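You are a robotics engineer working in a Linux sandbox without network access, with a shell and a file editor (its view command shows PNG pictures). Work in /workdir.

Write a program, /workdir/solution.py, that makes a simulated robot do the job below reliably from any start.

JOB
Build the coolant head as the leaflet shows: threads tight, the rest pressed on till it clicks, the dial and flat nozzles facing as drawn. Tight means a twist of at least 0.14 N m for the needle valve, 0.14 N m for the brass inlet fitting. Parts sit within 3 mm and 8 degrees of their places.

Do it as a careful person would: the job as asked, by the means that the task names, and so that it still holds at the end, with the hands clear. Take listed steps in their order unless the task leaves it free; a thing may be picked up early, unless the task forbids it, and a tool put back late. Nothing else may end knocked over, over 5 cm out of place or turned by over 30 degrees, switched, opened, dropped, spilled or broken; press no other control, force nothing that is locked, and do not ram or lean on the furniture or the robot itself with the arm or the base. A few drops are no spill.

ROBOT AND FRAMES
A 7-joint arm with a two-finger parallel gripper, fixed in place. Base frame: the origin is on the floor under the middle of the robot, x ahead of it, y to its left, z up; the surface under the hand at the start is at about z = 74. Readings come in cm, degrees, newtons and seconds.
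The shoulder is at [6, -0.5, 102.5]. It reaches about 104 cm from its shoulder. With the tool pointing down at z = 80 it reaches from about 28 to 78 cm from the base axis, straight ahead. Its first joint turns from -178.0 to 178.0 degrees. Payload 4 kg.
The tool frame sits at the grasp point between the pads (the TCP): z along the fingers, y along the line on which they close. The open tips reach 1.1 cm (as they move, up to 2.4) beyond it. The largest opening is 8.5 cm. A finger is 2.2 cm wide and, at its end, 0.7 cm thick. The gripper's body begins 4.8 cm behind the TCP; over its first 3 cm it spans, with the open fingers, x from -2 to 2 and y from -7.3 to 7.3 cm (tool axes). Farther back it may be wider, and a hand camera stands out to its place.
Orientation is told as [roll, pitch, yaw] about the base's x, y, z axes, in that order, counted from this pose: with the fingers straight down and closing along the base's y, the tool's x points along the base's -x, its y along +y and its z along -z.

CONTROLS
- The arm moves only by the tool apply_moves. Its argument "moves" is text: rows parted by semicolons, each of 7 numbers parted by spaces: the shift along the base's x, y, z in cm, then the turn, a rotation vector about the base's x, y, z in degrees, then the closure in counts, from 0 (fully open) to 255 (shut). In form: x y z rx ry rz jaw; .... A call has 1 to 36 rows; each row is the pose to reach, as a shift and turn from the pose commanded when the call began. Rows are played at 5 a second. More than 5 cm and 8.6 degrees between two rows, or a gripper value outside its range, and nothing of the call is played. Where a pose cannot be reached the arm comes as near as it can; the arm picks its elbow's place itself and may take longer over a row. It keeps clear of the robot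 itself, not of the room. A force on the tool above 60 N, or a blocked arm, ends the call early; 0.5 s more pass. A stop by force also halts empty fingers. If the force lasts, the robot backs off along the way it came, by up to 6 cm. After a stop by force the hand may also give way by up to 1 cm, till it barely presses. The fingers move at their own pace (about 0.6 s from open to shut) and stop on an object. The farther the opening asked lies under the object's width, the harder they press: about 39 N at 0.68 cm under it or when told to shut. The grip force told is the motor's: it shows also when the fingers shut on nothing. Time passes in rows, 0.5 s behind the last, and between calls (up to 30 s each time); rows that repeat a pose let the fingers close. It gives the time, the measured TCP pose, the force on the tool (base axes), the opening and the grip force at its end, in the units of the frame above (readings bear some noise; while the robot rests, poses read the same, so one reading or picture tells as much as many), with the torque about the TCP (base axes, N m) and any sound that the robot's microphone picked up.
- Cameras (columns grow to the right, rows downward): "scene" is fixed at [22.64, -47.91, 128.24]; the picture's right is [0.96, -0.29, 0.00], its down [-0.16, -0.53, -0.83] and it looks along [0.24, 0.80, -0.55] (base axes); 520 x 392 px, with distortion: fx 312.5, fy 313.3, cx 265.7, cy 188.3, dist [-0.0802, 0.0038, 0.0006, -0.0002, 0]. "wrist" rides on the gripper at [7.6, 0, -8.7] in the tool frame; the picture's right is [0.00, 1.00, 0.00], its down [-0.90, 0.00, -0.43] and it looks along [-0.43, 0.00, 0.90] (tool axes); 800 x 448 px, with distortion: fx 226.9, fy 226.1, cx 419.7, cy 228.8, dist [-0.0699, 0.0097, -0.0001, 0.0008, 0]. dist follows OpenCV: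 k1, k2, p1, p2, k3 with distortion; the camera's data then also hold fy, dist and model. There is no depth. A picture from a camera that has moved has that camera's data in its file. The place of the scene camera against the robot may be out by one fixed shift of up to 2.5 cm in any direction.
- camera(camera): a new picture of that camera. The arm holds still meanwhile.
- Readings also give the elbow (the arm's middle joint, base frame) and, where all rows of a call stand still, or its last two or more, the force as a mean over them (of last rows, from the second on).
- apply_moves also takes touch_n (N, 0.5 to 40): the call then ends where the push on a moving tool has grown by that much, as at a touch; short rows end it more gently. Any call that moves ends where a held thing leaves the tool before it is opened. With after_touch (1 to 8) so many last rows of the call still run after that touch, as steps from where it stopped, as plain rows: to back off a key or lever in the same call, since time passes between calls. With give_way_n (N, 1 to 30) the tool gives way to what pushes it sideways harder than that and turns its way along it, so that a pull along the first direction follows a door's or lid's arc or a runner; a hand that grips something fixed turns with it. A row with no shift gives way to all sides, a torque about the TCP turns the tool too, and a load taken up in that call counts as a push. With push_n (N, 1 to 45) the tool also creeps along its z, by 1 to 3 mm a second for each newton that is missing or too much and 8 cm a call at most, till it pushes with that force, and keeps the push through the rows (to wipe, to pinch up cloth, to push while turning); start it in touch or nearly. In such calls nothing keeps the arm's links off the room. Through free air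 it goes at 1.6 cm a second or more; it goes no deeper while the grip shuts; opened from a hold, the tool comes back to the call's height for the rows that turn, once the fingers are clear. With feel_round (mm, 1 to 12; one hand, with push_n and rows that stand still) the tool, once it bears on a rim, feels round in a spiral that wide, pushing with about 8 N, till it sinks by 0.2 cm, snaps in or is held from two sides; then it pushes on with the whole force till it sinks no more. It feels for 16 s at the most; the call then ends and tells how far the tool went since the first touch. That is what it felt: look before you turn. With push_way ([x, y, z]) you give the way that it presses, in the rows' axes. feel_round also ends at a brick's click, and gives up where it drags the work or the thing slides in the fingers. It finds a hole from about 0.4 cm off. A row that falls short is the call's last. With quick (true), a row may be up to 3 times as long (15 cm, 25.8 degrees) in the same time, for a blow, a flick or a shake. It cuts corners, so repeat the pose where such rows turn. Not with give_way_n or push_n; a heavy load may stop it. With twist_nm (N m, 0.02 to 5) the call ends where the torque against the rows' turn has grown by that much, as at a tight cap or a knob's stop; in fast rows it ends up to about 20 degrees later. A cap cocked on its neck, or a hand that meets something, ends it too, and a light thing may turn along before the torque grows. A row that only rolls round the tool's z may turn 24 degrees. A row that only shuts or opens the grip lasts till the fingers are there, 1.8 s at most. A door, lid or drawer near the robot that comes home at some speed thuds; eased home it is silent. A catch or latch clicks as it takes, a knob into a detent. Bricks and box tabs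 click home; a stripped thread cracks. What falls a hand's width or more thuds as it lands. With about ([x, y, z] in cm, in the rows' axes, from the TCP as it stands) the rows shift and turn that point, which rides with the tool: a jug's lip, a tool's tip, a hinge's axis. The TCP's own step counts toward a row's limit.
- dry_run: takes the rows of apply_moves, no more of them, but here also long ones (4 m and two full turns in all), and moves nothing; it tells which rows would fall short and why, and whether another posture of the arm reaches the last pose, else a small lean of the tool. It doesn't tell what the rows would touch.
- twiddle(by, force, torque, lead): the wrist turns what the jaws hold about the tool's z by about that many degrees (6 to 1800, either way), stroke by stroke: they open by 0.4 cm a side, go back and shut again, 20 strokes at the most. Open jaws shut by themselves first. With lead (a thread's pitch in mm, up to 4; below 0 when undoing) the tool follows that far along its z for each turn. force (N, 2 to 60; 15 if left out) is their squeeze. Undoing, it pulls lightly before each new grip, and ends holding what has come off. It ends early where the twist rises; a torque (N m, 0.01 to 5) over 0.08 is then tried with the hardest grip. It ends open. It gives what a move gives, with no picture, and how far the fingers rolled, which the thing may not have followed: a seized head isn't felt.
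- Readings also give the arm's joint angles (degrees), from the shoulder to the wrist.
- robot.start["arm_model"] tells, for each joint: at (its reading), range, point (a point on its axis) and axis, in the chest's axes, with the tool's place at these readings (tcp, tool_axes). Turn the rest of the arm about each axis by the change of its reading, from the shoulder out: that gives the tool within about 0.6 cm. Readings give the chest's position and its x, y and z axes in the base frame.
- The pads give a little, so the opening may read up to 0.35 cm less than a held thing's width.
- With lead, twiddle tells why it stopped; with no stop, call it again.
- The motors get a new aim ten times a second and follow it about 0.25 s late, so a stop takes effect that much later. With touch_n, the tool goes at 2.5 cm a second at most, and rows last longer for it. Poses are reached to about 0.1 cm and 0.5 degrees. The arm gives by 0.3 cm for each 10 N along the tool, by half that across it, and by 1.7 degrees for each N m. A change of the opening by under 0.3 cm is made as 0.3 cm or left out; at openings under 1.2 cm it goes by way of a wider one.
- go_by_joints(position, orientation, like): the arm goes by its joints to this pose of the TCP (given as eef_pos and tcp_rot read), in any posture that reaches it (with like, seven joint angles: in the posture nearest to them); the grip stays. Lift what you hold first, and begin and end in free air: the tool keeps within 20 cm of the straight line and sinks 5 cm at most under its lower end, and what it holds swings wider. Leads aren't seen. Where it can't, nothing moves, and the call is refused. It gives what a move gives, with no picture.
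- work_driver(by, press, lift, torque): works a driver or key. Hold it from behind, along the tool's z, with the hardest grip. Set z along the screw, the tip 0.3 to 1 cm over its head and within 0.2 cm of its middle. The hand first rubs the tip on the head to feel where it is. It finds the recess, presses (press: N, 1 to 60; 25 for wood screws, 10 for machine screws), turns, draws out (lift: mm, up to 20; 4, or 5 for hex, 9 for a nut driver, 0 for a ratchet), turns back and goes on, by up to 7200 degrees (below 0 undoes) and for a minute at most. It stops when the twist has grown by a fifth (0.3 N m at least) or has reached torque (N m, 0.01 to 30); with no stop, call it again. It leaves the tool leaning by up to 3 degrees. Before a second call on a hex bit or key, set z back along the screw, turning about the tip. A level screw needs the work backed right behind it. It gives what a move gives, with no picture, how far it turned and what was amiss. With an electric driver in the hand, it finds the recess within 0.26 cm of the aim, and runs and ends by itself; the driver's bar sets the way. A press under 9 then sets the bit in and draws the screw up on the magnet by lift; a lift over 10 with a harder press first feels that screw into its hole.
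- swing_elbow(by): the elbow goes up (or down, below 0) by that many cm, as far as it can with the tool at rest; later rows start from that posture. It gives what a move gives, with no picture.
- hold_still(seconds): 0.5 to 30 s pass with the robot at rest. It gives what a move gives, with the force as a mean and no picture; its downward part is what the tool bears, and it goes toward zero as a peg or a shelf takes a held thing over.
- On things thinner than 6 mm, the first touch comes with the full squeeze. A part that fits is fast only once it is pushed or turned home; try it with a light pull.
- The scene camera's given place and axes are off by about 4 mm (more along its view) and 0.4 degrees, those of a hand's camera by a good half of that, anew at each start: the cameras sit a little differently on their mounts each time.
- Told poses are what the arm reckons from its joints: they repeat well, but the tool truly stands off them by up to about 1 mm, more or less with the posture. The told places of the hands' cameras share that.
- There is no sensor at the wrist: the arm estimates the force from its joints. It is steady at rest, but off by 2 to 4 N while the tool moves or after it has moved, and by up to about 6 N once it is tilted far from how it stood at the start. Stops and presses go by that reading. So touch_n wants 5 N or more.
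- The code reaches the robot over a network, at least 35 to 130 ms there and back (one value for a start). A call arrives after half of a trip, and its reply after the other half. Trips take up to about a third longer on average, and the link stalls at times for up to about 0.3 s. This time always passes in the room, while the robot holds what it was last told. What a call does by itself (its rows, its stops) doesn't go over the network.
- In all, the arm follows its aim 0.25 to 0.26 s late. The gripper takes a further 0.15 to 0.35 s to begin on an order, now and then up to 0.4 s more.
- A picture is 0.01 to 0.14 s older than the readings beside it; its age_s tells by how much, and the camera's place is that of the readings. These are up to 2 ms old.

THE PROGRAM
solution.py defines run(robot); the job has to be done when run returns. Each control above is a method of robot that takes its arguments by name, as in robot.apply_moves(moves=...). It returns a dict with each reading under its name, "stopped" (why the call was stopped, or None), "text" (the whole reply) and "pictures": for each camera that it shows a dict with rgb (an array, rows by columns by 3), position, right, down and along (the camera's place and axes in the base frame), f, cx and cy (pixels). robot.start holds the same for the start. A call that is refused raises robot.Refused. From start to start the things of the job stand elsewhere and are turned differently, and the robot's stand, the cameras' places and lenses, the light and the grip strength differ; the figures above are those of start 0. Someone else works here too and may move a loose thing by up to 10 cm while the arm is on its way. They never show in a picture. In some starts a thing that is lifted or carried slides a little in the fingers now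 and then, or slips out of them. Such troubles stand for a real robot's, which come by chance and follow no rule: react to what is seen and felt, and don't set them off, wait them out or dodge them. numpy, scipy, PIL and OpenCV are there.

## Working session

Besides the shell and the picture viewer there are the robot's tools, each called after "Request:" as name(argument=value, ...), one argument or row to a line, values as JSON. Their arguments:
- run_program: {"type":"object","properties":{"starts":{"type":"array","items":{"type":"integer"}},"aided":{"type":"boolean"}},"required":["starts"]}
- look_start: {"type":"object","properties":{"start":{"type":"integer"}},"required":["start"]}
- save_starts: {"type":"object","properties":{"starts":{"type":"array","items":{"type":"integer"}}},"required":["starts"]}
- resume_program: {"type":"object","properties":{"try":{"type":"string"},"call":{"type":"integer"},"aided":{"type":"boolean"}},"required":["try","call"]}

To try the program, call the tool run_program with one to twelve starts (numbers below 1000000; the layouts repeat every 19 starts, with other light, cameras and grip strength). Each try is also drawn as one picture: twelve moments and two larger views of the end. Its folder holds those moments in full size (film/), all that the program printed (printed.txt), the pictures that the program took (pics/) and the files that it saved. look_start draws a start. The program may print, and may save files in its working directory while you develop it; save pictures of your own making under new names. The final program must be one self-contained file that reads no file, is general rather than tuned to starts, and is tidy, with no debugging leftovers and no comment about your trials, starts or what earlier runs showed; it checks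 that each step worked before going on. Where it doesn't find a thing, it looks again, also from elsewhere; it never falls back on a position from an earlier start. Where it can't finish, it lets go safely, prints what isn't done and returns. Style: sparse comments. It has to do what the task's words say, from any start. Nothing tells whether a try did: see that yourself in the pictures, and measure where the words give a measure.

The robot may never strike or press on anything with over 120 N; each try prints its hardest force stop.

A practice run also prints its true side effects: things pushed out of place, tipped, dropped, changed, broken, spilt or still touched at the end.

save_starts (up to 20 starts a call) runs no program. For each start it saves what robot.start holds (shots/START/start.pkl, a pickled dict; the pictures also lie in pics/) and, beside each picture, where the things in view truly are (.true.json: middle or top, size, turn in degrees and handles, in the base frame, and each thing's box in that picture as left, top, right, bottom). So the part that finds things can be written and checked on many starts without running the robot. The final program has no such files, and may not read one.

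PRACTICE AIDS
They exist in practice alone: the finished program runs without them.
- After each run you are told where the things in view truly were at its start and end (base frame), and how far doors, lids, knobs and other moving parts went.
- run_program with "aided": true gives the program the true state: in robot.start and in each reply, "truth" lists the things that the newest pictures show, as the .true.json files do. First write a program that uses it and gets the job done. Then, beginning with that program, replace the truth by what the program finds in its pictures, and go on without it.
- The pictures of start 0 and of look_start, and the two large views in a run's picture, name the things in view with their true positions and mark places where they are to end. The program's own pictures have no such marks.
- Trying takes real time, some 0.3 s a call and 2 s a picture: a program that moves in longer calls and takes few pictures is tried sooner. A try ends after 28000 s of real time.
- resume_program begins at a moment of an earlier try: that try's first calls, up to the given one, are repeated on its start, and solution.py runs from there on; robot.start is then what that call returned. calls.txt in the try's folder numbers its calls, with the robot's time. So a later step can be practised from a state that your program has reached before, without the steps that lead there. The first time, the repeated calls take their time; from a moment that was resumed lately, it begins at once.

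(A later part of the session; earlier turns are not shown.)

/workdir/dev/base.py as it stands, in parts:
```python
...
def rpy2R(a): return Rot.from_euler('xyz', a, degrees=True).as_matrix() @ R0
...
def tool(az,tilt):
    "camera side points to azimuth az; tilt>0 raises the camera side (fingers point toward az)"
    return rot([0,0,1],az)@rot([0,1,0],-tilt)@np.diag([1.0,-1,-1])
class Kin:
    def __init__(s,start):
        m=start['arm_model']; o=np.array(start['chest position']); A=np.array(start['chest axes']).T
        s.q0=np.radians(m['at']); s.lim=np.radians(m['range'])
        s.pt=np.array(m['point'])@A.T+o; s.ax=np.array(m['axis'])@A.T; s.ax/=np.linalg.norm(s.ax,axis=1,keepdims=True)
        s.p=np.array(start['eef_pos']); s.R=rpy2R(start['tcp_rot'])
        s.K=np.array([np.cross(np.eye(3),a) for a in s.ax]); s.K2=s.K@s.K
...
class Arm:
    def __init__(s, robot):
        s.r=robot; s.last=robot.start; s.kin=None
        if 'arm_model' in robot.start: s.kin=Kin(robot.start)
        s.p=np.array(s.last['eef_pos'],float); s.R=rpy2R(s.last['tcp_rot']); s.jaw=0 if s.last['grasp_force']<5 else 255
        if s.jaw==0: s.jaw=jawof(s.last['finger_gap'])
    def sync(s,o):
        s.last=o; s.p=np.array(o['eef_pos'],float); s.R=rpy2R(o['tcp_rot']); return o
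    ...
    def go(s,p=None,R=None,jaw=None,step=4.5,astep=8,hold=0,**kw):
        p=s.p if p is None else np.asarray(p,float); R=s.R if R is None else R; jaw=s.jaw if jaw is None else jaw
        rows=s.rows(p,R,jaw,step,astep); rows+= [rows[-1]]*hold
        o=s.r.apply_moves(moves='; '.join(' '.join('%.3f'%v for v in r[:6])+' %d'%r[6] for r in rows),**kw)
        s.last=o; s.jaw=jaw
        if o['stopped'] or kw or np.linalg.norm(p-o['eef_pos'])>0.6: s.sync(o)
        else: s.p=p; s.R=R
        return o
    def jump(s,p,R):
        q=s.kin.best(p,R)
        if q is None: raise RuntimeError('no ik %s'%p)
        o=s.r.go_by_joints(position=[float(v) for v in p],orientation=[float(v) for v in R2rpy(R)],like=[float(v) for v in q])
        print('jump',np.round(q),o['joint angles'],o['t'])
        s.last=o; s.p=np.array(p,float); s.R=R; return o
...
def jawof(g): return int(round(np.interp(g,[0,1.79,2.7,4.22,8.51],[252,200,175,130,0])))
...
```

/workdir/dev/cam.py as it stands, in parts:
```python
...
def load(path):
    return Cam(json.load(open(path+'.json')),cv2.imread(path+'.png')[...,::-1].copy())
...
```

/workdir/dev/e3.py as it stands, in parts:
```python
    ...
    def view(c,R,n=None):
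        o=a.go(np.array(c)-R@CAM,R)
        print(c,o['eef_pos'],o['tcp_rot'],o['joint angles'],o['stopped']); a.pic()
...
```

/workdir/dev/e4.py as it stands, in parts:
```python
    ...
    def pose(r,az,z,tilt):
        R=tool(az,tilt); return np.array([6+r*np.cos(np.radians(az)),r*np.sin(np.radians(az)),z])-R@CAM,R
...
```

View /workdir/tmp/v.png

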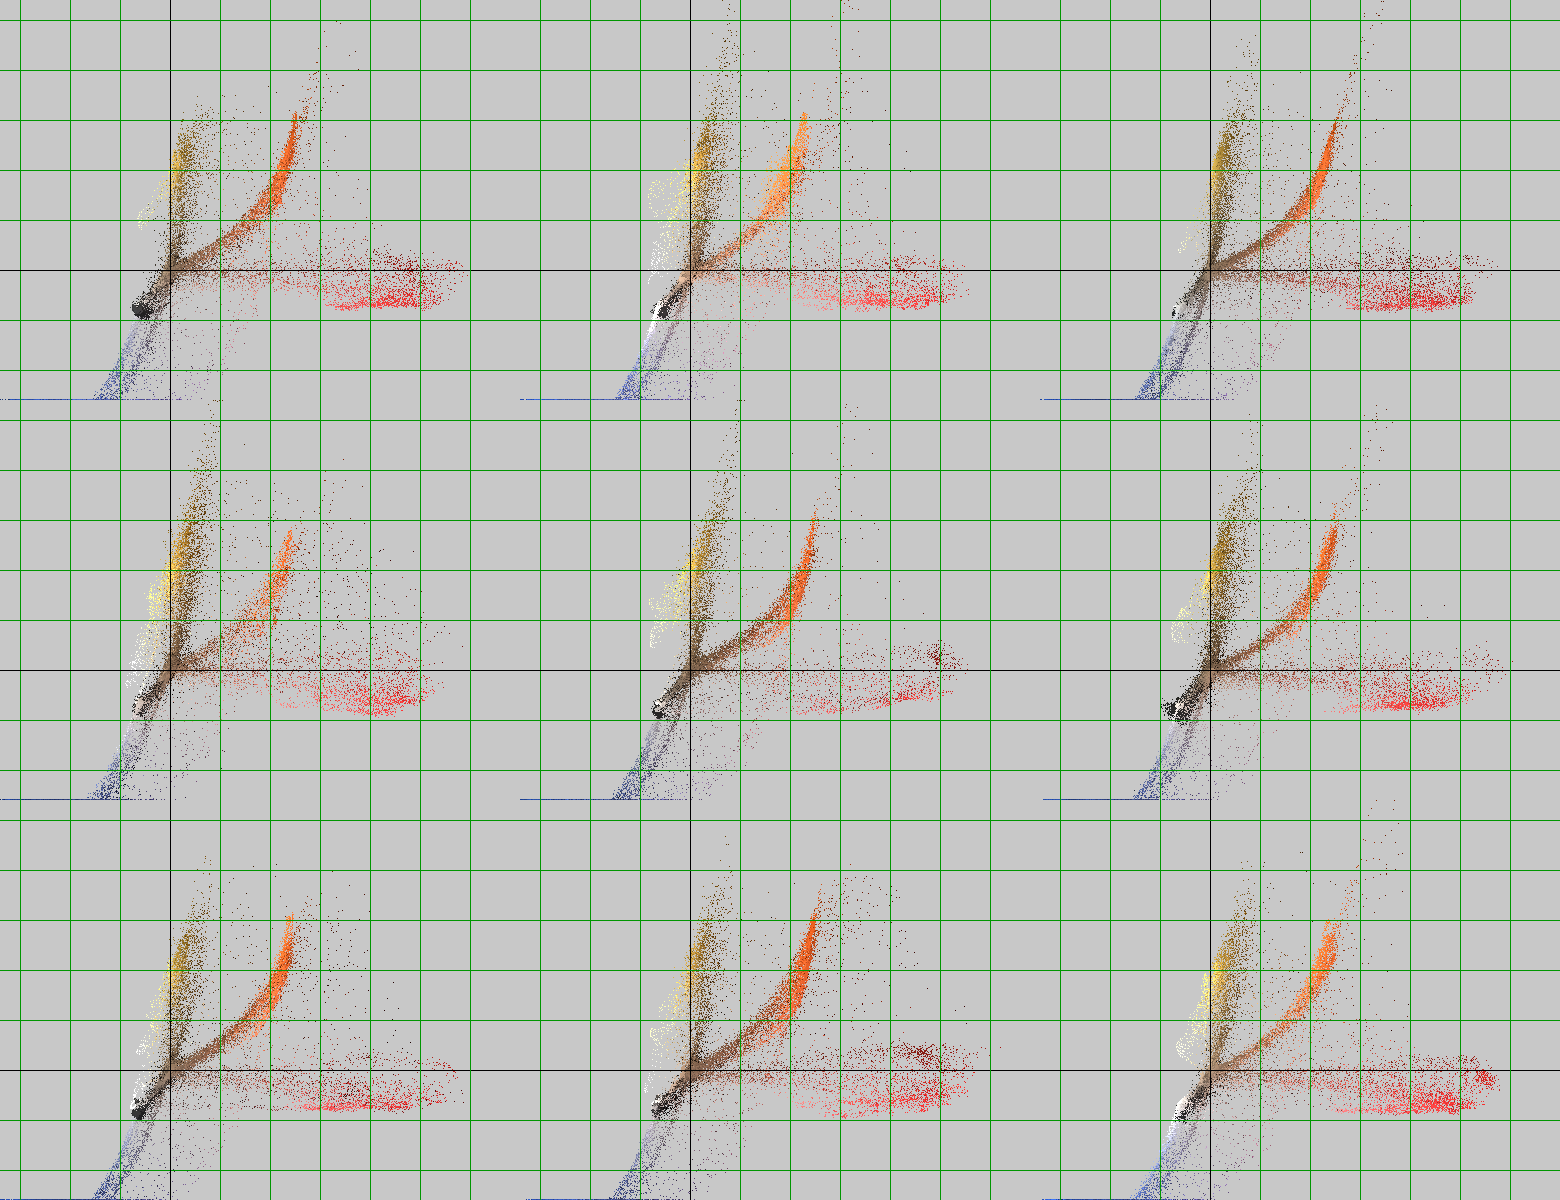

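```bash
mkdir -p /workdir/src; cd /workdir/src; cat > a_geom.py <<'E'
"""Builds the coolant head: valves, inlet, stopper and gauge, hoses, nozzles."""
import itertools

import cv2
import numpy as np
from scipy import ndimage
from scipy.optimize import least_squares
from scipy.spatial.transform import Rotation

# ---------------------------------------------------------------- geometry (cm, degrees)

X, Y, Z = np.eye(3)
FINGERS_DOWN = np.diag([-1.0, 1.0, -1.0])
LENS = np.array([7.6, 0.0, -8.7])
FULL_GAP = 8.5


def unit(v):
    return np.asarray(v, float) / np.linalg.norm(v)


def spin(rotvec):
    return Rotation.from_rotvec(rotvec, degrees=True).as_matrix()


def rotvec(R):
    return Rotation.from_matrix(R).as_rotvec(degrees=True)


def heading(az):
    return np.array([np.cos(np.radians(az)), np.sin(np.radians(az)), 0.0])


def azimuth(v):
    return float(np.degrees(np.arctan2(v[1], v[0])))


def wrap(a):
    return (a + 180.0) % 360.0 - 180.0


def angle(a, b):
    return float(np.degrees(np.arccos(np.clip(unit(a) @ unit(b), -1, 1))))


def apart(a, b):
    return float(np.hypot(a[0] - b[0], a[1] - b[1]))


def aim(az, tilt=0.0, bank=0.0):
    """Tool axes with the camera on the side az; tilt swings the fingers towards az."""
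    return spin(Z * az) @ spin(X * bank) @ spin(-Y * tilt) @ np.diag([1.0, -1.0, -1.0])


class Pose:
    def __init__(self, R, p):
        self.R, self.p = np.asarray(R, float), np.asarray(p, float)

    def __call__(self, points):
        return np.asarray(points, float) @ self.R.T + self.p

    def __mul__(self, other):
        return Pose(self.R @ other.R, self(other.p))

    def __add__(self, shift):
        return Pose(self.R, self.p + shift)

    def inv(self):
        return Pose(self.R.T, -self.R.T @ self.p)

    def turned(self, vec, about):
        R = spin(vec)
        return Pose(R @ self.R, R @ (self.p - about) + about)


def ring(r, z, n=20):
    a = np.arange(n) * 2 * np.pi / n
    return np.c_[r * np.cos(a), r * np.sin(a), np.full(n, z)]


def lathe(*profile):
    return np.vstack([ring(r, z) for z, r in profile])


def box(xs, ys, zs):
    return np.array(list(itertools.product(xs, ys, zs)), float)


# ---------------------------------------------------------------- the kit

RED, BRASS, ORANGE, BLUE, DARK, PALE = range(6)


class Kind:
    """A part as convex pieces; z runs up its axis from the end that goes in, x is its wide way."""

    def __init__(self, name, pieces, width, lean=0.0, flat=False):
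        self.name, self.pieces, self.width, self.lean, self.flat = name, pieces, width, lean, flat
        self.points = np.vstack([v for _, v in pieces])
        self.length = self.points[:, 2].max()
        self.middle = Z * self.length / 2
        self.colours = sorted({c for c, _ in pieces})


def hose(name, balls):
    pieces = [(ORANGE, lathe((0, .45), (.12, .55), (1.6, .55))), (ORANGE, lathe((1.6, 1.0), (3.0, 1.0)))]
    for z in 3.0 + 1.45 * np.arange(balls):
        pieces.append((BLUE, lathe((z, .75), (z + .3, 1.0), (z + .6, 1.0), (z + 1.0, .85), (z + 1.4, .55))))
    top = 3.0 + 1.45 * balls
    pieces.append((BLUE, lathe((top - .1, .75), (top + .05, .75))))
    pieces.append((BLUE, lathe((top, .55), (top + .8, .55), (top + .9, .47))))
    return Kind(name, pieces, 2.05)


def nozzle(name, pieces, lean, flat=False):
    return Kind(name, [(ORANGE, lathe((0, 1.03), (1.3, 1.03)))] + pieces, 2.06, lean, flat)


def flare(half):
    return [(ORANGE, np.vstack([ring(1.0, 1.3), box((-half, half), (-.22, .22), (3.8,))]))]


THREAD = (BRASS, lathe((0, .42), (.12, .53), (1.1, .53)))
DIAL = lathe((-1.1, 2.1), (1.1, 2.1))[:, [0, 2, 1]] + 5.0 * Z
VALVE = Kind("needle valve", [THREAD, (BRASS, lathe((1.1, .8), (1.9, .8))), (BRASS, lathe((1.9, .35), (2.6, .35))),
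                              (RED, lathe((2.5, 1.3), (4.2, 1.3)))], 2.6, -14.0)
INLET = Kind("inlet fitting", [THREAD, (BRASS, lathe((1.1, 1.3), (2.4, 1.3))),
                               (BRASS, lathe((2.4, .7), (5.05, .7), (5.2, .6)))], 2.6)
STOPPER = Kind("stopper", [(DARK, lathe((0, .45), (.12, .55), (1.6, .55))), (DARK, lathe((1.6, 1.0), (3.1, 1.0)))], 2.0)
GAUGE = Kind("pressure gauge", [(BRASS, lathe((0, .45), (.12, .55), (1.6, .55))), (BRASS, lathe((1.6, .76), (3.0, .76))),
                                (DARK, DIAL)], 4.2, flat=True)
HOSES = [hose(f"{size} hose", balls) for size, balls in (("stub", 2), ("short", 4), ("medium", 6), ("long", 8))]
NEEDLE = nozzle("needle nozzle", [(ORANGE, lathe((1.3, 1.03), (2.2, .3))), (PALE, lathe((2.2, .14), (5.2, .14)))], 12.0)
ROUND = nozzle("round nozzle", [(ORANGE, lathe((1.3, 1.03), (3.3, .38)))], 16.0)
FLAT = nozzle("flat nozzle", flare(1.25), 16.0, True)
FAN = nozzle("fan nozzle", flare(2.4), 16.0, True)
NOZZLES = [NEEDLE, ROUND, FLAT, FAN]


def lying(kind, x, y, az, table, lean=None):
    """Pose of a part on the bench with its middle at x, y and its axis towards az."""
    lean = kind.lean if lean is None else lean
    R = spin(Z * az) @ spin(Y * lean) @ np.array([[0.0, 0, 1], [1, 0, 0], [0, 1, 0]])
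    p = np.array([x, y, 0.0]) - R @ kind.middle
    p[2] = table - (kind.points @ R[2]).min()
    return Pose(R, p)


def tip_reach(gap):
    return float(np.sqrt(5.75 ** 2 - (gap / 2 - 0.55) ** 2) - 3.3)


def hand_pieces(gap):
    """The gripper as convex pieces in the tool frame, pads first."""
    h, t = gap / 2, tip_reach(gap)
    knuckle = 6.25 + 0.12 * gap
    finger = [box((-1.1, 1.1), (h, h + .72), (t - 3.75, t)),
              np.vstack([box((-.8, .8), (h + .5, h + 1.15), (t - 1.0,)), box((-1.0, 1.0), (h + .3, h + 1.3), (t - 3.9,))]),
              np.vstack([box((-1.4, 1.4), (h + .2, h + 3.1), (t - 5.6, t - 4.6)), box((-1.2, 1.2), (h + .3, h + 1.3), (t - 3.6,))]),
              np.vstack([box((-1.4, 1.4), (h + 2.0, h + 3.1), (t - 5.0,)), box((-1.5, 1.5), (knuckle - 2, knuckle), (-8.6, -6.5))]),
              np.vstack([box((-2.0, 2.0), (h + .2, h + 1.3), (t - 4.0,)), box((-2.0, 2.0), (.7, 2.0), (-7.7,))])]
    pieces = [v * [1, side, 1] for v in finger for side in (1, -1)]
    pieces.append(np.vstack([box((-1.8, 1.8), (-2.0, 2.0), (-6.0,)), box((-2.0, 2.0), (-4.0, 4.0), (-9.0,))]))
    pieces.append(lathe((-9.0, 3.0), (-10.0, 3.8), (-21.0, 3.8)))
    pieces.append(box((-5.4, -3.0), (-1.6, 1.6), (-11.5, -7.7)))
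    pieces.append(np.array([[x, y, z] for x, z in ((8.8, -8.1), (6.4, -9.1), (9.8, -10.4), (7.5, -11.5), (3.5, -12.5))
                            for y in (-1.3, 1.3)]))
    pieces.append(box((3.0, 8.3), (-4.6, 4.6), (-16.8, -13.6)))
    pieces.append(lathe((-21.0, 4.0), (-35.0, 4.8)))
    return pieces
E
cat > b_view.py <<'E'


# ---------------------------------------------------------------- pictures

def ramp(v, low, high):
    return np.clip((v - low) / (high - low), 0, 1)


def chroma(rgb):
    im = cv2.GaussianBlur(rgb.astype(np.float32), (0, 0), 0.6) + 6
    return np.log(im[..., 0] / im[..., 1]), np.log(im[..., 1] / im[..., 2]), im.mean(-1)


class Eye:
    """What has been learnt about the hand camera: its seat on the mount and the bench's colour in it."""

    def __init__(self):
        self.shift, self.turn, self.bench = np.zeros(3), np.zeros(3), None

    def learn_bench(self, pictures):
        found = []
        for picture in pictures:
            u, v, grey = chroma(picture["rgb"])
            wood = (u > .09) & (u < .36) & (v > .1) & (v < .4) & (grey > 50)
            found.append(np.c_[u[wood], v[wood], grey[wood]])
        self.bench = np.median(np.vstack(found), 0)


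class View:
    def __init__(self, picture, eye, tool, gap):
        self.rgb, self.eye, self.tool, self.gap = np.asarray(picture["rgb"]), eye, tool, gap
        self.told = Pose(np.array([picture[k] for k in ("right", "down", "along")]).T, picture["position"])
        self.told.R = Rotation.from_matrix(self.told.R).as_matrix()
        self.focal = np.array([picture["f"], picture.get("fy", picture["f"])])
        self.centre = np.array([picture["cx"], picture["cy"]])
        self.dist = np.array(picture.get("dist", np.zeros(5)), float)
        self.size = np.array(self.rgb.shape[1::-1])
        self._maps = self._hand = None
        self.reseat()

    def reseat(self):
        self.cam = self.told * Pose(spin(self.eye.turn), self.eye.shift)

    def project(self, points, cam=None):
        cam = cam or self.cam
        q = (np.asarray(points, float) - cam.p) @ cam.R
        xy = q[..., :2] / np.maximum(q[..., 2:], 1e-3)
        xy *= np.minimum(1, 4 / np.maximum(np.linalg.norm(xy, axis=-1, keepdims=True), 1e-9))
        x, y = xy[..., 0], xy[..., 1]
        k1, k2, p1, p2, k3 = self.dist
        r = x * x + y * y
        g = 1 + r * (k1 + r * (k2 + r * k3))
        bent = np.stack([x * g + 2 * p1 * x * y + p2 * (r + 2 * x * x), y * g + p1 * (r + 2 * y * y) + 2 * p2 * x * y], -1)
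        return bent * self.focal + self.centre

    def rays(self, uv):
        K = np.array([[self.focal[0], 0, self.centre[0]], [0, self.focal[1], self.centre[1]], [0, 0, 1]])
        xy = cv2.undistortPointsIter(np.asarray(uv, float).reshape(-1, 1, 2), K, self.dist, None, None, (3, 40, 1e-8))
        d = np.c_[xy[:, 0], np.ones(len(xy))] @ self.cam.R.T
        return d / np.linalg.norm(d, axis=1, keepdims=True)

    def on_plane(self, uv, z):
        d = self.rays(uv)
        return self.cam.p + d * (z - self.cam.p[2]) / np.minimum(d[:, 2:], -1e-3)

    def sample(self, image, points, outside=0.0):
        uv = self.project(points)
        return ndimage.map_coordinates(image, [uv[..., 1], uv[..., 0]], order=1, cval=outside)

    def scale(self, point):
        """Pixels per cm at a point."""
        return self.focal[0] / np.linalg.norm(point - self.cam.p)

    def cover(self, solids, grow=0):
        """Mask of the pixels that convex solids cover."""
        mask = np.zeros(self.rgb.shape[:2], np.uint8)
        for solid in solids:
            mesh = (solid[:, None] + (solid[None] - solid[:, None]) * np.array([0, .25, .5])[:, None, None, None]).reshape(-1, 3) \
                if len(solid) <= 16 else solid
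            mesh = mesh[(mesh - self.cam.p) @ self.cam.R[:, 2] > 0.5]
            if len(mesh) > 2:
                cv2.fillConvexPoly(mask, cv2.convexHull(np.round(self.project(mesh) * 8).astype(np.int32)), 1, 8, 3)
        return (cv2.dilate(mask, np.ones((2 * grow + 1,) * 2, np.uint8)) if grow else mask) > 0

    @property
    def hand(self):
        if self._hand is None:
            self._hand = self.cover([self.tool(v) for v in hand_pieces(self.gap)[:12]], 4)
        return self._hand

    def shows(self, points, rim=6):
        uv = np.round(self.project(np.atleast_2d(points))).astype(int)
        inside = ((uv >= rim) & (uv < self.size - rim)).all(-1)
        uv = np.clip(uv, 0, self.size - 1)
        return inside & ~self.hand[uv[..., 1], uv[..., 0]]

    @property
    def maps(self):
        """How much each pixel looks like each of the kit's colours, and last like the bench."""
        if self._maps is None:
            u, v, grey = chroma(self.rgb)
            u, v, grey = u - self.eye.bench[0], v - self.eye.bench[1], grey / self.eye.bench[2]
            reddish = ramp(.27 * u - v, -.06, .06)
            yellowish = ramp(.32 * v + .12 - u, -.06, .06)
            neutral = ramp(-(u + v), .1, .26) * ramp(v, -.5, -.36) * ramp(-u, 0, .06)
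            self._maps = np.stack([
                ramp(u, .15, .65) * reddish,
                ramp(v, .08, .36) * yellowish,
                ramp(u, .1, .42) * (1 - reddish) * (1 - yellowish),
                ramp(-v, .28, .6),
                ramp(-grey, -.62, -.36) * ramp(-(u + v), .02, .2) * ramp(v, -.5, -.36) * ramp(-u, -.1, 0),
                neutral * ramp(grey, .5, .75),
                ramp(-np.hypot(u, v), -.15, -.08) * ramp(grey, .3, .42)], -1).astype(np.float32)
        return self._maps


class Patch:
    """A window of a view in which a drawn part is compared with the picture."""

    def __init__(self, view, kind, pose, pad=0.8, hidden=None, held=False):
        self.view, self.kind = view, kind
        uv = view.project(pose(kind.points))
        scale = view.scale(pose(kind.middle))
        self.low = np.clip(np.floor(uv.min(0) - pad * scale - 2), 0, view.size - 2).astype(int)
        high = np.clip(np.ceil(uv.max(0) + pad * scale + 2), self.low + 2, view.size).astype(int)
        self.step = 2 if scale > 14 else 3
        self.shape = tuple(high - self.low)
        window = np.s_[self.low[1]:high[1], self.low[0]:high[0]]
        self.seen = view.maps[window][..., kind.colours]
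        self.weight = np.ones(self.seen.shape, np.float32)
        self.weight[view.hand[window]] = [float(held and c not in (DARK, PALE)) for c in kind.colours]
        if hidden is not None:
            self.weight[hidden[window]] = 0
        if PALE in kind.colours:
            self.weight[..., kind.colours.index(PALE)] *= 0.5
        if kind is GAUGE:
            self.seen[..., 1] = np.maximum(self.seen[..., 1], view.maps[window][..., PALE])
        self.weight /= scale ** 0.5

    def draw(self, pose):
        kind, k = self.kind, self.step
        world = pose(kind.points)
        uv = np.round(((self.view.project(world) - self.low + .5) * k - .5) * 16).astype(np.int32)
        far = np.linalg.norm(world - self.view.cam.p, axis=1)
        ends = np.cumsum([0] + [len(v) for _, v in kind.pieces])
        canvas = np.zeros((self.shape[1] * k, self.shape[0] * k, 3), np.uint8)
        for i in np.argsort([-far[a:b].mean() for a, b in zip(ends, ends[1:])]):
            paint = [255 * (c == kind.colours.index(kind.pieces[i][0])) for c in range(3)]
            cv2.fillConvexPoly(canvas, cv2.convexHull(uv[ends[i]:ends[i + 1]]), paint, cv2.LINE_AA, 4)
        small = cv2.resize(canvas.astype(np.float32), self.shape, interpolation=cv2.INTER_AREA)
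        return small[..., :len(kind.colours)] / 255

    def misfit(self, pose, blur=0.0):
        drawn = cv2.GaussianBlur(self.draw(pose), (0, 0), 0.7).reshape(self.seen.shape)
        error = (drawn - self.seen) * self.weight
        return (cv2.GaussianBlur(error, (0, 0), blur) if blur else error).ravel()

    def overlap(self, pose):
        """Shares of the drawn part that are visible and, of that, that the picture bears out."""
        drawn = self.draw(pose)
        visible = drawn * (self.weight > 0)
        return visible.sum() / max(drawn.sum(), 1), np.minimum(visible, self.seen).sum() / max(visible.sum(), 1)


def fit(patches, make, start, steps, slack=None, blurs=(2.0, 0.0), rounds=8):
    """Gauss-Newton on the parameters of make(); slack is the spread allowed about the start."""
    x, steps = np.array(start, float), np.array(steps, float)
    stiff = np.zeros(len(x)) if slack is None else 0.06 / np.array(slack, float)

    def residual(x, blur):
        poses = make(x)
        poses = poses if isinstance(poses, list) else [poses] * len(patches)
        return np.concatenate([p.misfit(pose, blur) for p, pose in zip(patches, poses)] + [(x - start) * stiff])

    for blur in blurs:
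        r = residual(x, blur)
        for _ in range(rounds):
            J = np.array([residual(x + d, blur) - residual(x - d, blur) for d in np.diag(steps)], float).T / 2
            move = np.clip(-np.linalg.solve(J.T @ J + 1e-6 * np.eye(len(x)), J.T @ r), -15, 15)
            tries = [(x + move * steps * f, residual(x + move * steps * f, blur)) for f in (1.6, 1.0, 0.4)]
            new, r_new = min(tries, key=lambda t: t[1] @ t[1])
            if r_new @ r_new >= r @ r:
                break
            x, r = new, r_new
            if np.abs(move).max() < 0.1:
                break
    return x, float(r @ r)
E
cd ..; cat > dev/lib.py <<'E'
import glob,json,sys,pickle,time
for f in sorted(glob.glob('/workdir/src/[a-y]_*.py')): exec(compile(open(f).read(),f,'exec'))
np.set_printoptions(precision=2,suppress=True,linewidth=170)
CT=np.array([[0,1,0],[-.9029,0,-.4299],[-.4299,0,.9029]]).T
def loadpic(path):
    p=json.load(open(path+'.json')); p['rgb']=cv2.imread(path+'.png')[...,::-1].copy(); return p
def loadview(path,eye,gap=8.5):
    p=loadpic(path)
    if eye.bench is None: eye.learn_bench([p])
    R=Rotation.from_matrix(np.array([p[k] for k in ('right','down','along')]).T@CT.T).as_matrix()
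    return View(p,eye,Pose(R,np.array(p['position'])-R@LENS),gap)
def save(path,rgb): cv2.imwrite(path,np.ascontiguousarray(rgb[...,::-1]))
def mont(ims,c):
    h,w=max(i.shape[0] for i in ims),max(i.shape[1] for i in ims)
    r=(len(ims)+c-1)//c
    o=np.zeros((r*h,c*w,3),np.uint8)
    for k,i in enumerate(ims):
        o[k//c*h:k//c*h+i.shape[0],k%c*w:k%c*w+i.shape[1]]=i
    return o
def overlay(view,kind,pose,size=320,pad=1.0,rgb=None):
    uv=view.project(pose(kind.points)); c=(uv.min(0)+uv.max(0))/2; h=(uv.max(0)-uv.min(0)).max()/2+pad*view.scale(pose.p); k=size/2/h
    M=np.array([[k,0,size/2-k*c[0]],[0,k,size/2-k*c[1]]])
    im=cv2.warpAffine(view.rgb if rgb is None else rgb,M,(size,size),flags=cv2.INTER_CUBIC)
    for _,v in kind.pieces:
        cv2.polylines(im,[cv2.convexHull(np.round(((view.project(pose(v))-c)*k+size/2)*16).astype(np.int32))],True,(0,255,0),1,cv2.LINE_AA,4)
    return im
def truth(s):
    T={}
    for c in ('scene','wrist'):
        for t in json.load(open(f'/workdir/shots/{s%19}/pics/000_{c}.true.json'))['things']: T[(t['name'],tuple(t['centre']))]=t
    return list(T.values())
E
cat > tmp/f1.py <<'E'
exec(open('dev/lib.py').read())
eye=Eye(); eye.shift=np.array([-.024,-.125,-.472]); eye.turn=-np.array([-.067,.189,-.188])
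A='runs/004_start0/pics/%03d_wrist';B='runs/005_start0/pics/%03d_wrist'
L=[(FLAT,42.3,-8.6,-150,[A%2,A%4]),(ROUND,45.1,1.6,-95,[A%4,A%2]),(HOSES[0],53.4,-13.3,-110,[A%8,A%4]),(GAUGE,43,16,0,[A%10,A%12]),(VALVE,49.1,22.6,0,[A%12,A%10]),
(STOPPER,65.8,13.6,-155,[A%17,B%31]),(VALVE,67.1,20.2,-50,[A%19,B%29]),(NEEDLE,62,-25.1,77,[B%14,B%17]),(FAN,68.9,-23.3,-97,[B%17,B%20]),(INLET,69.7,36.9,-150,[B%36,B%38])]
ims=[]
for k,x,y,az,fs in L:
    V=[loadview(f,eye) for f in fs]; t=time.time()
    P=[Patch(v,k,lying(k,x,y,az,74)) for v in V]
    mk=lambda a:lying(k,a[0],a[1],a[2],a[3],a[4])
    a,c=fit(P,mk,[x,y,az,74,k.lean],[.04,.04,1,.04,1])
    print(k.name,a,round(c,2),np.round([p.overlap(mk(a)) for p in P],2).tolist(),round(time.time()-t,2))
    ims+=[overlay(v,k,mk(a)) for v in V]
save('tmp/v.png',mont(ims,5))
E
python3 tmp/f1.py
```

```text
flat nozzle [  42.36   -8.49 -150.93   74.1    14.64] 3.21 [[1.0, 0.9900000095367432], [1.0, 1.0]] 0.09
round nozzle [ 45.16   1.73 -96.94  74.06  13.98] 3.15 [[1.0, 0.9800000190734863], [1.0, 0.9599999785423279]] 0.09
stub hose [  53.52  -13.1  -111.13   74.12    0.86] 12.52 [[1.0, 0.9700000286102295], [0.9900000095367432, 0.949999988079071]] 0.09
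pressure gauge [43.08 16.06 -4.82 73.58  4.64] 181.2 [[1.0, 0.8899999856948853], [1.0, 0.6100000143051147]] 0.12
needle valve [ 49.11  22.74  -1.51  74.06 -13.29] 11.75 [[1.0, 0.8799999952316284], [0.10000000149011612, 0.8299999833106995]] 0.09
stopper [  66.17   13.41 -149.89   73.37    5.9 ] 18.3 [[1.0, 0.8199999928474426], [0.7599999904632568, 0.7099999785423279]] 0.06
needle valve [ 67.1   20.24 -60.45  74.17 -13.65] 18.34 [[1.0, 0.8999999761581421], [1.0, 0.9200000166893005]] 0.11
needle nozzle [ 62.05 -25.02  76.85  74.18   8.87] 5.08 [[1.0, 0.9599999785423279], [1.0, 0.9300000071525574]] 0.1
fan nozzle [ 68.94 -23.26 -97.14  74.08  15.35] 8.11 [[1.0, 1.0], [1.0, 0.9599999785423279]] 0.07
inlet fitting [  69.69   36.83 -151.72   73.8    -1.46] 15.52 [[1.0, 0.949999988079071], [1.0, 0.9599999785423279]] 0.1
```

View /workdir/tmp/v.png

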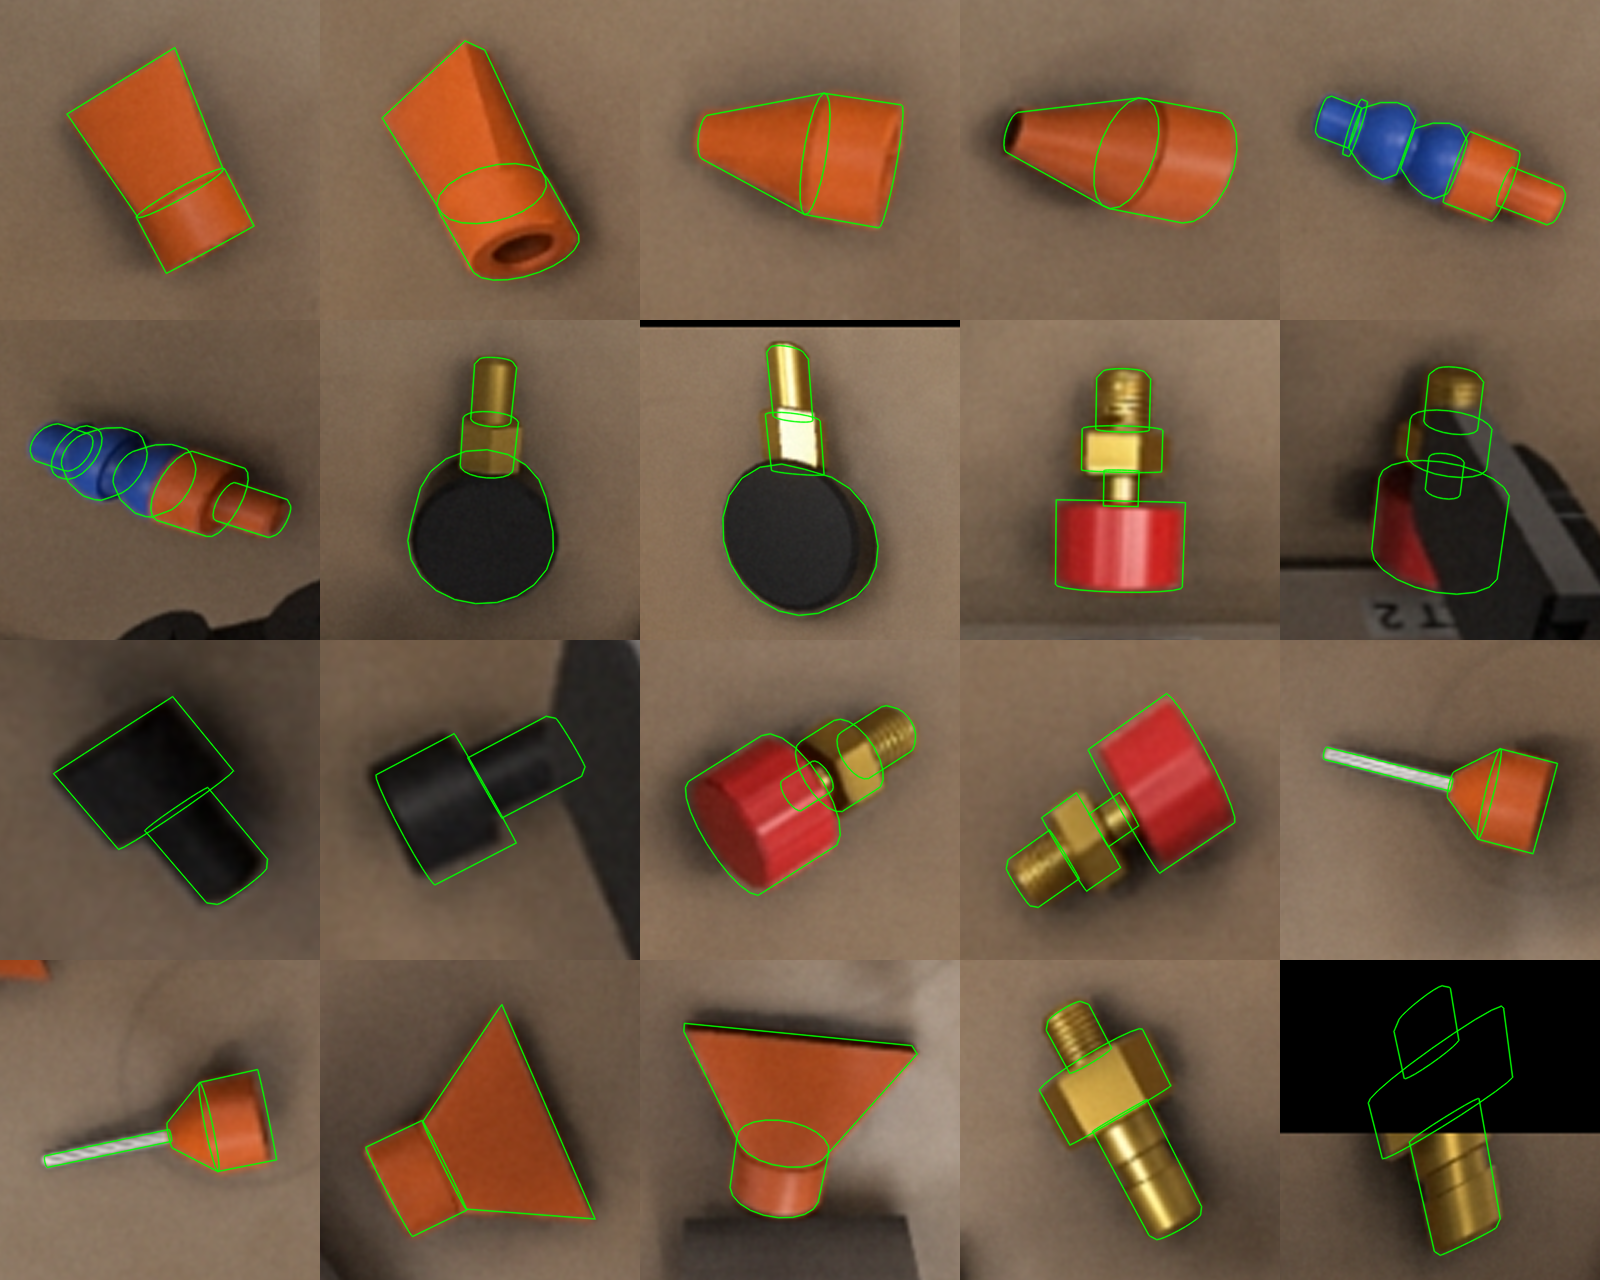

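```bash
cd /workdir; cat > dev/xp.py <<'E'

np.set_printoptions(precision=2,suppress=True,linewidth=170)
class XA(Arm):
    def at(s): return Pose(rpy2R(s.last['tcp_rot']),s.last['eef_pos'])
    def to(s,P,tag=None,**kw):
        s.sync(s.last); o=s.go(P.p,P.R,**kw)
        if tag: s.tell(tag,P)
        return o
    def rel(s,d,tag=None,**kw):
        s.sync(s.last); o=s.go(s.p+d,s.R,**kw)
        if tag: s.tell(tag)
        return o
    def tell(s,tag,P=None):
        o=s.last; known=('t:','eef_pos','tcp_rot','contact_force','wrist_torque','finger_gap','grasp_force','joint','elbow','chest','mean force')
        ex=[l for l in o['text'].split('\n') if not l.startswith(known)]
        print(tag,'t',o['t'],'p',o['eef_pos'],'' if P is None else 'err %s %s'%(s.at().p-P.p,rotvec(s.at().R@P.R.T)),'F',o['contact_force'],'T',o['wrist_torque'],'gap',o['finger_gap'],o['grasp_force'],ex)
    def view(s):
        o=s.r.camera(camera='wrist'); v=View(o['pictures']['wrist'],EYE,s.at(),o['finger_gap'])
        if EYE.bench is None: EYE.learn_bench([s.r.start['pictures']['wrist']])
        return v
EYE=Eye(); EYE.shift=np.array([-.024,-.125,-.472]); EYE.turn=-np.array([-.067,.189,-.188])
def overlay(view,kind,pose,size=400,pad=2.0):
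    uv=view.project(pose(kind.points)); c=(uv.min(0)+uv.max(0))/2; h=(uv.max(0)-uv.min(0)).max()/2+pad*view.scale(pose.p); k=size/2/h
    im=cv2.warpAffine(view.rgb,np.array([[k,0,size/2-k*c[0]],[0,k,size/2-k*c[1]]]),(size,size),flags=cv2.INTER_CUBIC)
    for _,v in kind.pieces:
        cv2.polylines(im,[cv2.convexHull(np.round(((view.project(pose(v))-c)*k+size/2)*16).astype(np.int32))],True,(0,255,0),1,cv2.LINE_AA,4)
    return im
SHOTS=[]
def shot(view,kind,pose,tag=''):
    im=overlay(view,kind,pose); cv2.putText(im,tag,(4,16),0,.55,(255,255,0),1); SHOTS.append(im)
    o=np.zeros(((len(SHOTS)+3)//4*400,1600,3),np.uint8)
    for k,i in enumerate(SHOTS): o[k//4*400:k//4*400+400,k%4*400:k%4*400+400]=i
    cv2.imwrite('shots.png',o[...,::-1])
def inhand(a,kind,H,tag):
    v=a.view(); T=a.at(); c=H(kind.middle)
    mk=lambda x:T*(H.turned([0,x[2],0],c)+[x[0],0,x[1]])
    x,cost=fit([Patch(v,kind,T*H,held=True)],mk,[0,0,0],[.04,.04,1])
    print(tag,'in hand dx dz dtilt',x,round(cost,1)); shot(v,kind,T*H,tag); return v
def locate(a,kind,x,y,az):
    v=a.view(); mk=lambda q:lying(kind,*q,74.03)
    q,c=fit([Patch(v,kind,mk([x,y,az]))],mk,[x,y,az],[.04,.04,1]); print('located',kind.name,q,round(c,1)); shot(v,kind,mk(q),'lying'); return q,mk(q)
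def tiltpick(a,kind,x,y,az,th,s,gx,gz,gap):
    def grasp(P,az):
        R=aim(az+180,th); return Pose(R,P(Z*s)-R@[gx,0,gz])
    G=grasp(lying(kind,x,y,az,74.03),az)
    a.jump(G.p+[0,0,20],G.R); a.to(G+[0,0,3.5],'hover',jaw=jawof(gap))
    q,P=locate(a,kind,x,y,az); G=grasp(P,q[2])
    print('tip height',G([-1.1,0,2.4])[2]-74)
    a.to(G+[0,0,.6],step=1); a.to(G,'down',step=.5)
    a.go(jaw=255,hold=2); a.tell('shut'); H=a.at().inv()*P
    inhand(a,kind,H,'shut'); a.rel([0,0,5],'lift',step=1.5); inhand(a,kind,H,'lifted')
    a.rel([0,0,15]); return H
def upright(H,p,az):
    "tool pose with the part standing at p and the hand's body towards az"
    T=H.inv(); T=Pose(spin(Z*(az-azimuth(-T.R[:,2]))),p)*T; return T
def standing(a,kind,x,y,z,tag,yaw=0):
    v=a.view(); mk=lambda q:Pose(spin(Z*yaw),[x,y,z+q[2]]).turned([q[0],q[1],0],[x,y,z+.3])
    q,c=fit([Patch(v,kind,mk([0,0,0]))],mk,[0,0,0],[1,1,.04]); print(tag,'lean, dz',q,round(c,1)); shot(v,kind,mk([0,0,0]),tag); return mk(q)
E
cat > dev/e5.py <<'E'
def run(robot):
    a=XA(robot)
    H=tiltpick(a,VALVE,46.4,34.4,0,40,3.35,-.3,1.55,4.0)
    port=np.array([54.24,28.11,77.5])
    T=upright(H,port,135); a.jump(T.p+[0,0,18],T.R); a.to(T+[0,0,3],'over'); a.to(T+[0,0,.4],'near',step=1); a.to(T+[0,0,.4],'again'); inhand(a,VALVE,H,'near')
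    a.rel([0,0,-1.8],'touch',step=.15,touch_n=6); print('depth',port[2]-(a.at()*H).p[2]); inhand(a,VALVE,H,'touched')
    a.go(jaw=jawof(3.6),hold=2); a.tell('open'); standing(a,VALVE,*port[:2],77.2,'released')
    a.rel(-a.R[:,2]*4,step=1); standing(a,VALVE,*port[:2],77.2,'back')
    a.rel([0,0,10]); R=aim(20); a.jump(port+[0,0,20],R); a.to(Pose(R,port+[0,0,7.5]),'above'); P=standing(a,VALVE,*port[:2],77.2,'above')
    G=Pose(R,np.r_[port[:2],P(Z*2.3)[2]+2.4]); a.to(G,'around',step=1); standing(a,VALVE,*port[:2],77.2,'around')
    for k in range(3):
        a.last=robot.twiddle(by=720,force=15,torque=0.2,lead=1.5); a.tell('twiddle'); standing(a,VALVE,*port[:2],76.4,'turned')
E
cat src/a_geom.py src/b_view.py dev/base.py dev/xp.py dev/e5.py > solution.py
cat > dev/last.sh <<'E'
cd /workdir; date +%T; d=$(ls -d runs/* | tail -1); echo $d; cat $d/printed.txt | cut -c1-${1:-400}; cp $d/shots.png tmp/v.png 2>/dev/null
E
```

```text
(no output)
```

Request:
run_program(
  starts=[0],
)

```text
start 0: the program crashed; ended at 0 s after 0 calls; force stops 0; side effects: none; picture: runs/007_start0/film.png
truly, at the start (base frame, cm): needle valve middle [46.4, 34.4, 75.1], turned -153.0 degrees; needle valve middle [49.1, 22.6, 75.1], turned -143.0 degrees; needle valve middle [67.4, 28.3, 75.1], turned -86.0 degrees; needle valve middle [67.1, 20.2, 75.1], turned 118.0 degrees; brass inlet fitting middle [69.7, 36.9, 75.2], turned -151.0 degrees; black stopper middle [65.8, 13.6, 75.0], turned 24.0 degrees; pressure gauge middle [43.0, 16.0, 75.1], turned 87.0 degrees; stub coolant hose middle [53.4, -13.3, 75.0], turned -111.0 degrees; short coolant hose middle [68.3, -1.6, 79.6], turned -90.0 degrees; medium coolant hose middle [68.4, -16.0, 81.1],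 turned -90.0 degrees; long coolant hose middle [68.4, -6.4, 82.5], turned -90.0 degrees; needle nozzle middle [62.0, -25.1, 74.7], turned 77.0 degrees; round nozzle middle [45.1, 1.6, 74.9], turned -97.0 degrees; flat nozzle middle [42.3, -8.6, 74.8], turned -61.0 degrees; fan nozzle middle [68.9, -23.3, 74.8], turned -7.0 degrees; hose block middle [68.4, -6.4, 75.2], turned -90.0 degrees
truly, at the end (base frame, cm): needle valve middle [46.4, 34.4, 75.1], turned -153.0 degrees; needle valve middle [49.1, 22.6, 75.1], turned -143.0 degrees; needle valve middle [67.4, 28.3, 75.1], turned -86.0 degrees; needle valve middle [67.1, 20.2, 75.1], turned 118.0 degrees; brass inlet fitting middle [69.7, 36.9, 75.2], turned -151.0 degrees; black stopper middle [65.8, 13.6, 75.0], turned 24.0 degrees; pressure gauge middle [43.0, 16.0, 75.1], turned 87.0 degrees; stub coolant hose middle [53.4, -13.3, 75.0], turned -111.0 degrees; short coolant hose middle [68.3, -1.6, 79.6], turned -90.0 degrees; medium coolant hose middle [68.4, -16.0, 81.1], turned -90.0 degrees; long coolant hose middle [68.4, -6.4, 82.5], turned -90.0 degrees; needle nozzle middle [62.0, -25.1, 74.7], turned 77.0 degrees; round nozzle middle [45.1, 1.6, 74.9], turned -97.0 degrees; flat nozzle middle [42.3, -8.6, 74.8], turned -61.0 degrees; fan nozzle middle [68.9, -23.3, 74.8], turned -7.0 degrees; hose block middle [68.4, -6.4, 75.2], turned -90.0 degrees
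Traceback (most recent call last):
  File "solution.py", line 492, in run
    H=tiltpick(a,VALVE,46.4,34.4,0,40,3.35,-.3,1.55,4.0)
  File "solution.py", line 477, in tiltpick
    a.jump(G.p+[0,0,20],G.R); a.to(G+[0,0,3.5],'hover',jaw=jawof(gap))
    ~~~~~~^^^^^^^^^^^^^^^^^^
  File "solution.py", line 423, in jump
    if q is None: raise RuntimeError('no ik %s'%p)
                  ^^^^^^^^^^^^^^^^^^^^^^^^^^^^^^^^
RuntimeError: no ik [48.38 34.4  96.88]
```

```bash
cd /workdir; sh dev/last.sh; ls $(ls -d runs/* | tail -1)
```

```text
16:38:35
runs/007_start0
Traceback (most recent call last):
  File "solution.py", line 492, in run
    H=tiltpick(a,VALVE,46.4,34.4,0,40,3.35,-.3,1.55,4.0)
  File "solution.py", line 477, in tiltpick
    a.jump(G.p+[0,0,20],G.R); a.to(G+[0,0,3.5],'hover',jaw=jawof(gap))
    ~~~~~~^^^^^^^^^^^^^^^^^^
  File "solution.py", line 423, in jump
    if q is None: raise RuntimeError('no ik %s'%p)
                  ^^^^^^^^^^^^^^^^^^^^^^^^^^^^^^^^
RuntimeError: no ik [48.38 34.4  96.88]
film
film.png
pics
printed.txt
solution.py
```

```bash
cd /workdir; cat > tmp/ws.py <<'E'
exec(open('dev/lib.py').read())
S=np.array([6,0,102.5]);L1,L2,L3=42.1,31.45,30.95
def margin(p,z,maxsw=100):
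    W=p-L3*z; v=W-S; D=np.linalg.norm(v)
    if D>L1+L2-.5 or D<20: return -99
    q4=180-np.degrees(np.arccos((L1**2+L2**2-D*D)/2/L1/L2)); n=v/D
    a=(L1**2-L2**2+D*D)/2/D; r=np.sqrt(L1**2-a*a); u=unit(Z-n*n[2]); w=np.cross(n,u)
    sw=np.radians(np.arange(-maxsw,maxsw+1,5)); E=S+a*n+r*(np.cos(sw)[:,None]*u+np.sin(sw)[:,None]*w)
    q6=np.degrees(np.arccos((W-E)@z/L2)); q2=np.degrees(np.arccos((E-S)[:,2]/L1))
    return np.minimum(np.minimum(117-q6,126-q2),145-q4).max()
for zz in (76.5,82,95):
  for tilt in (30,45,60):
    print('z',zz,'tilt',tilt,' rows: beta (0=outward)  cols: d=30..95')
    for b in (0,45,70,90,110,135,180):
        print('  %3d '%b+''.join('%4d'%m if m>0 else '   .' for m in [margin(np.array([6+d,0,zz]),aim(b,tilt)[:,2]) for d in range(30,100,5)]))
E
python3 tmp/ws.py
```

```text
z 76.5 tilt 30  rows: beta (0=outward)  cols: d=30..95
    0    .   .   0   9  18  28  37  48  59  67  61  53   .   .
   45    .   3  12  20  30  39  49  61  66  60  52   .   .   .
   70    7  15  24  33  42  53  64  64  57  47   .   .   .   .
   90   17  25  34  44  54  64  57  48  35   .   .   .   .   .
  110   25  34  44  54  55  48  39  25   .   .   .   .   .   .
  135   33  43  54  48  40  31  17   .   .   .   .   .   .   .
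  180   39  50  45  37  27  15   .   .   .   .   .   .   .   .
z 76.5 tilt 45  rows: beta (0=outward)  cols: d=30..95
    0    .   .   .   .   7  16  25  35  45  56  63  58  51   .
   45    .   1   9  16  25  34  43  53  64  60  54  44   .   .
   70   11  18  26  34  43  53  64  60  54  46   .   .   .   .
   90   23  31  40  49  60  56  50  40   .   .   .   .   .   .
  110   34  43  53  49  42  34  23   .   .   .   .   .   .   .
  135   45  45  38  30  20   5   .   .   .   .   .   .   .   .
  180   40  32  24  13   .   .   .   .   .   .   .   .   .   .
z 76.5 tilt 60  rows: beta (0=outward)  cols: d=30..95
    0    .   .   .   .   2  10  19  28  37  47  58  56  51  44
   45    .   4  10  17  24  32  41  51  59  55  50  43   .   .
   70   18  24  31  38  47  56  56  52  47  39   .   .   .   .
   90   32  39  47  55  51  47  40  29   .   .   .   .   .   .
  110   44  48  42  36  29  19   .   .   .   .   .   .   .   .
  135   36  29  21  11   .   .   .   .   .   .   .   .   .   .
  180   22  13   2   .   .   .   .   .   .   .   .   .   .   .
z 82 tilt 30  rows: beta (0=outward)  cols: d=30..95
    0    .   .   1  10  19  29  38  49  60  72  65  56   .   .
   45    .   5  13  22  31  40  50  61  71  64  56   .   .   .
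   70    9  17  25  34  43  54  65  63  55  42   .   .   .   .
   90   18  26  35  45  55  59  52  43  30   .   .   .   .   .
  110   26  35  45  55  50  43  34  20   .   .   .   .   .   .
  135   34  44  48  42  35  26  11   .   .   .   .   .   .   .
  180   40  45  38  31  22  10   .   .   .   .   .   .   .   .
z 82 tilt 45  rows: beta (0=outward)  cols: d=30..95
    0    .   .   .   .   6  16  25  35  45  56  68  63  56   .
   45    .   1   8  16  24  33  43  53  64  65  59  49   .   .
   70   11  18  26  34  43  53  64  62  56  47   .   .   .   .
   90   23  31  40  49  59  53  46  37   .   .   .   .   .   .
  110   34  43  51  45  39  31  19   .   .   .   .   .   .   .
  135   45  39  33  25  16   2   .   .   .   .   .   .   .   .
  180   34  27  19   9   .   .   .   .   .   .   .   .   .   .
z 82 tilt 60  rows: beta (0=outward)  cols: d=30..95
    0    .   .   .   .   .   7  16  26  35  46  57  62  57  50
   45    .   1   8  15  22  30  39  49  59  61  56  49   .   .
   70   15  22  29  37  45  54  60  56  51  43   .   .   .   .
   90   30  37  45  55  51  46  39  29   .   .   .   .   .   .
  110   42  44  39  34  27  17   .   .   .   .   .   .   .   .
  135   32  25  18   9   .   .   .   .   .   .   .   .   .   .
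  180   18   9   .   .   .   .   .   .   .   .   .   .   .   .
z 95 tilt 30  rows: beta (0=outward)  cols: d=30..95
    0    .   5  12  20  28  36  46  56  67  76  67  54   .   .
   45    8  15  22  30  38  47  57  69  63  55  41   .   .   .
   70   18  25  33  41  51  60  55  48  39   .   .   .   .   .
   90   26  34  43  52  49  44  37  28   .   .   .   .   .   .
  110   34  42  44  40  34  28  18   .   .   .   .   .   .   .
  135   39  36  31  26  19   9   .   .   .   .   .   .   .   .
  180   31  27  21  14   6   .   .   .   .   .   .   .   .   .
z 95 tilt 45  rows: beta (0=outward)  cols: d=30..95
    0    .   .   .   5  13  21  30  39  49  60  73  72  64   .
   45    2   8  14  21  29  38  47  57  69  72  64  50   .   .
   70   17  23  31  39  47  57  60  54  47  34   .   .   .   .
   90   28  36  44  51  47  42  35  26   .   .   .   .   .   .
  110   39  41  37  32  26  19   6   .   .   .   .   .   .   .
  135   29  24  19  12   3   .   .   .   .   .   .   .   .   .
  180   17  11   4   .   .   .   .   .   .   .   .   .   .   .
z 95 tilt 60  rows: beta (0=outward)  cols: d=30..95
    0    .   .   .   .   0   9  17  27  36  46  57  70  68  60
   45    .   3   9  16  23  31  40  50  60  72  67  59   .   .
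   70   17  23  30  37  46  55  62  58  51  40   .   .   .   .
   90   30  38  46  48  44  39  32  22   .   .   .   .   .   .
  110   38  34  30  26  19  10   .   .   .   .   .   .   .   .
  135   20  15   8   0   .   .   .   .   .   .   .   .   .   .
  180    4   .   .   .   .   .   .   .   .   .   .   .   .   .
```

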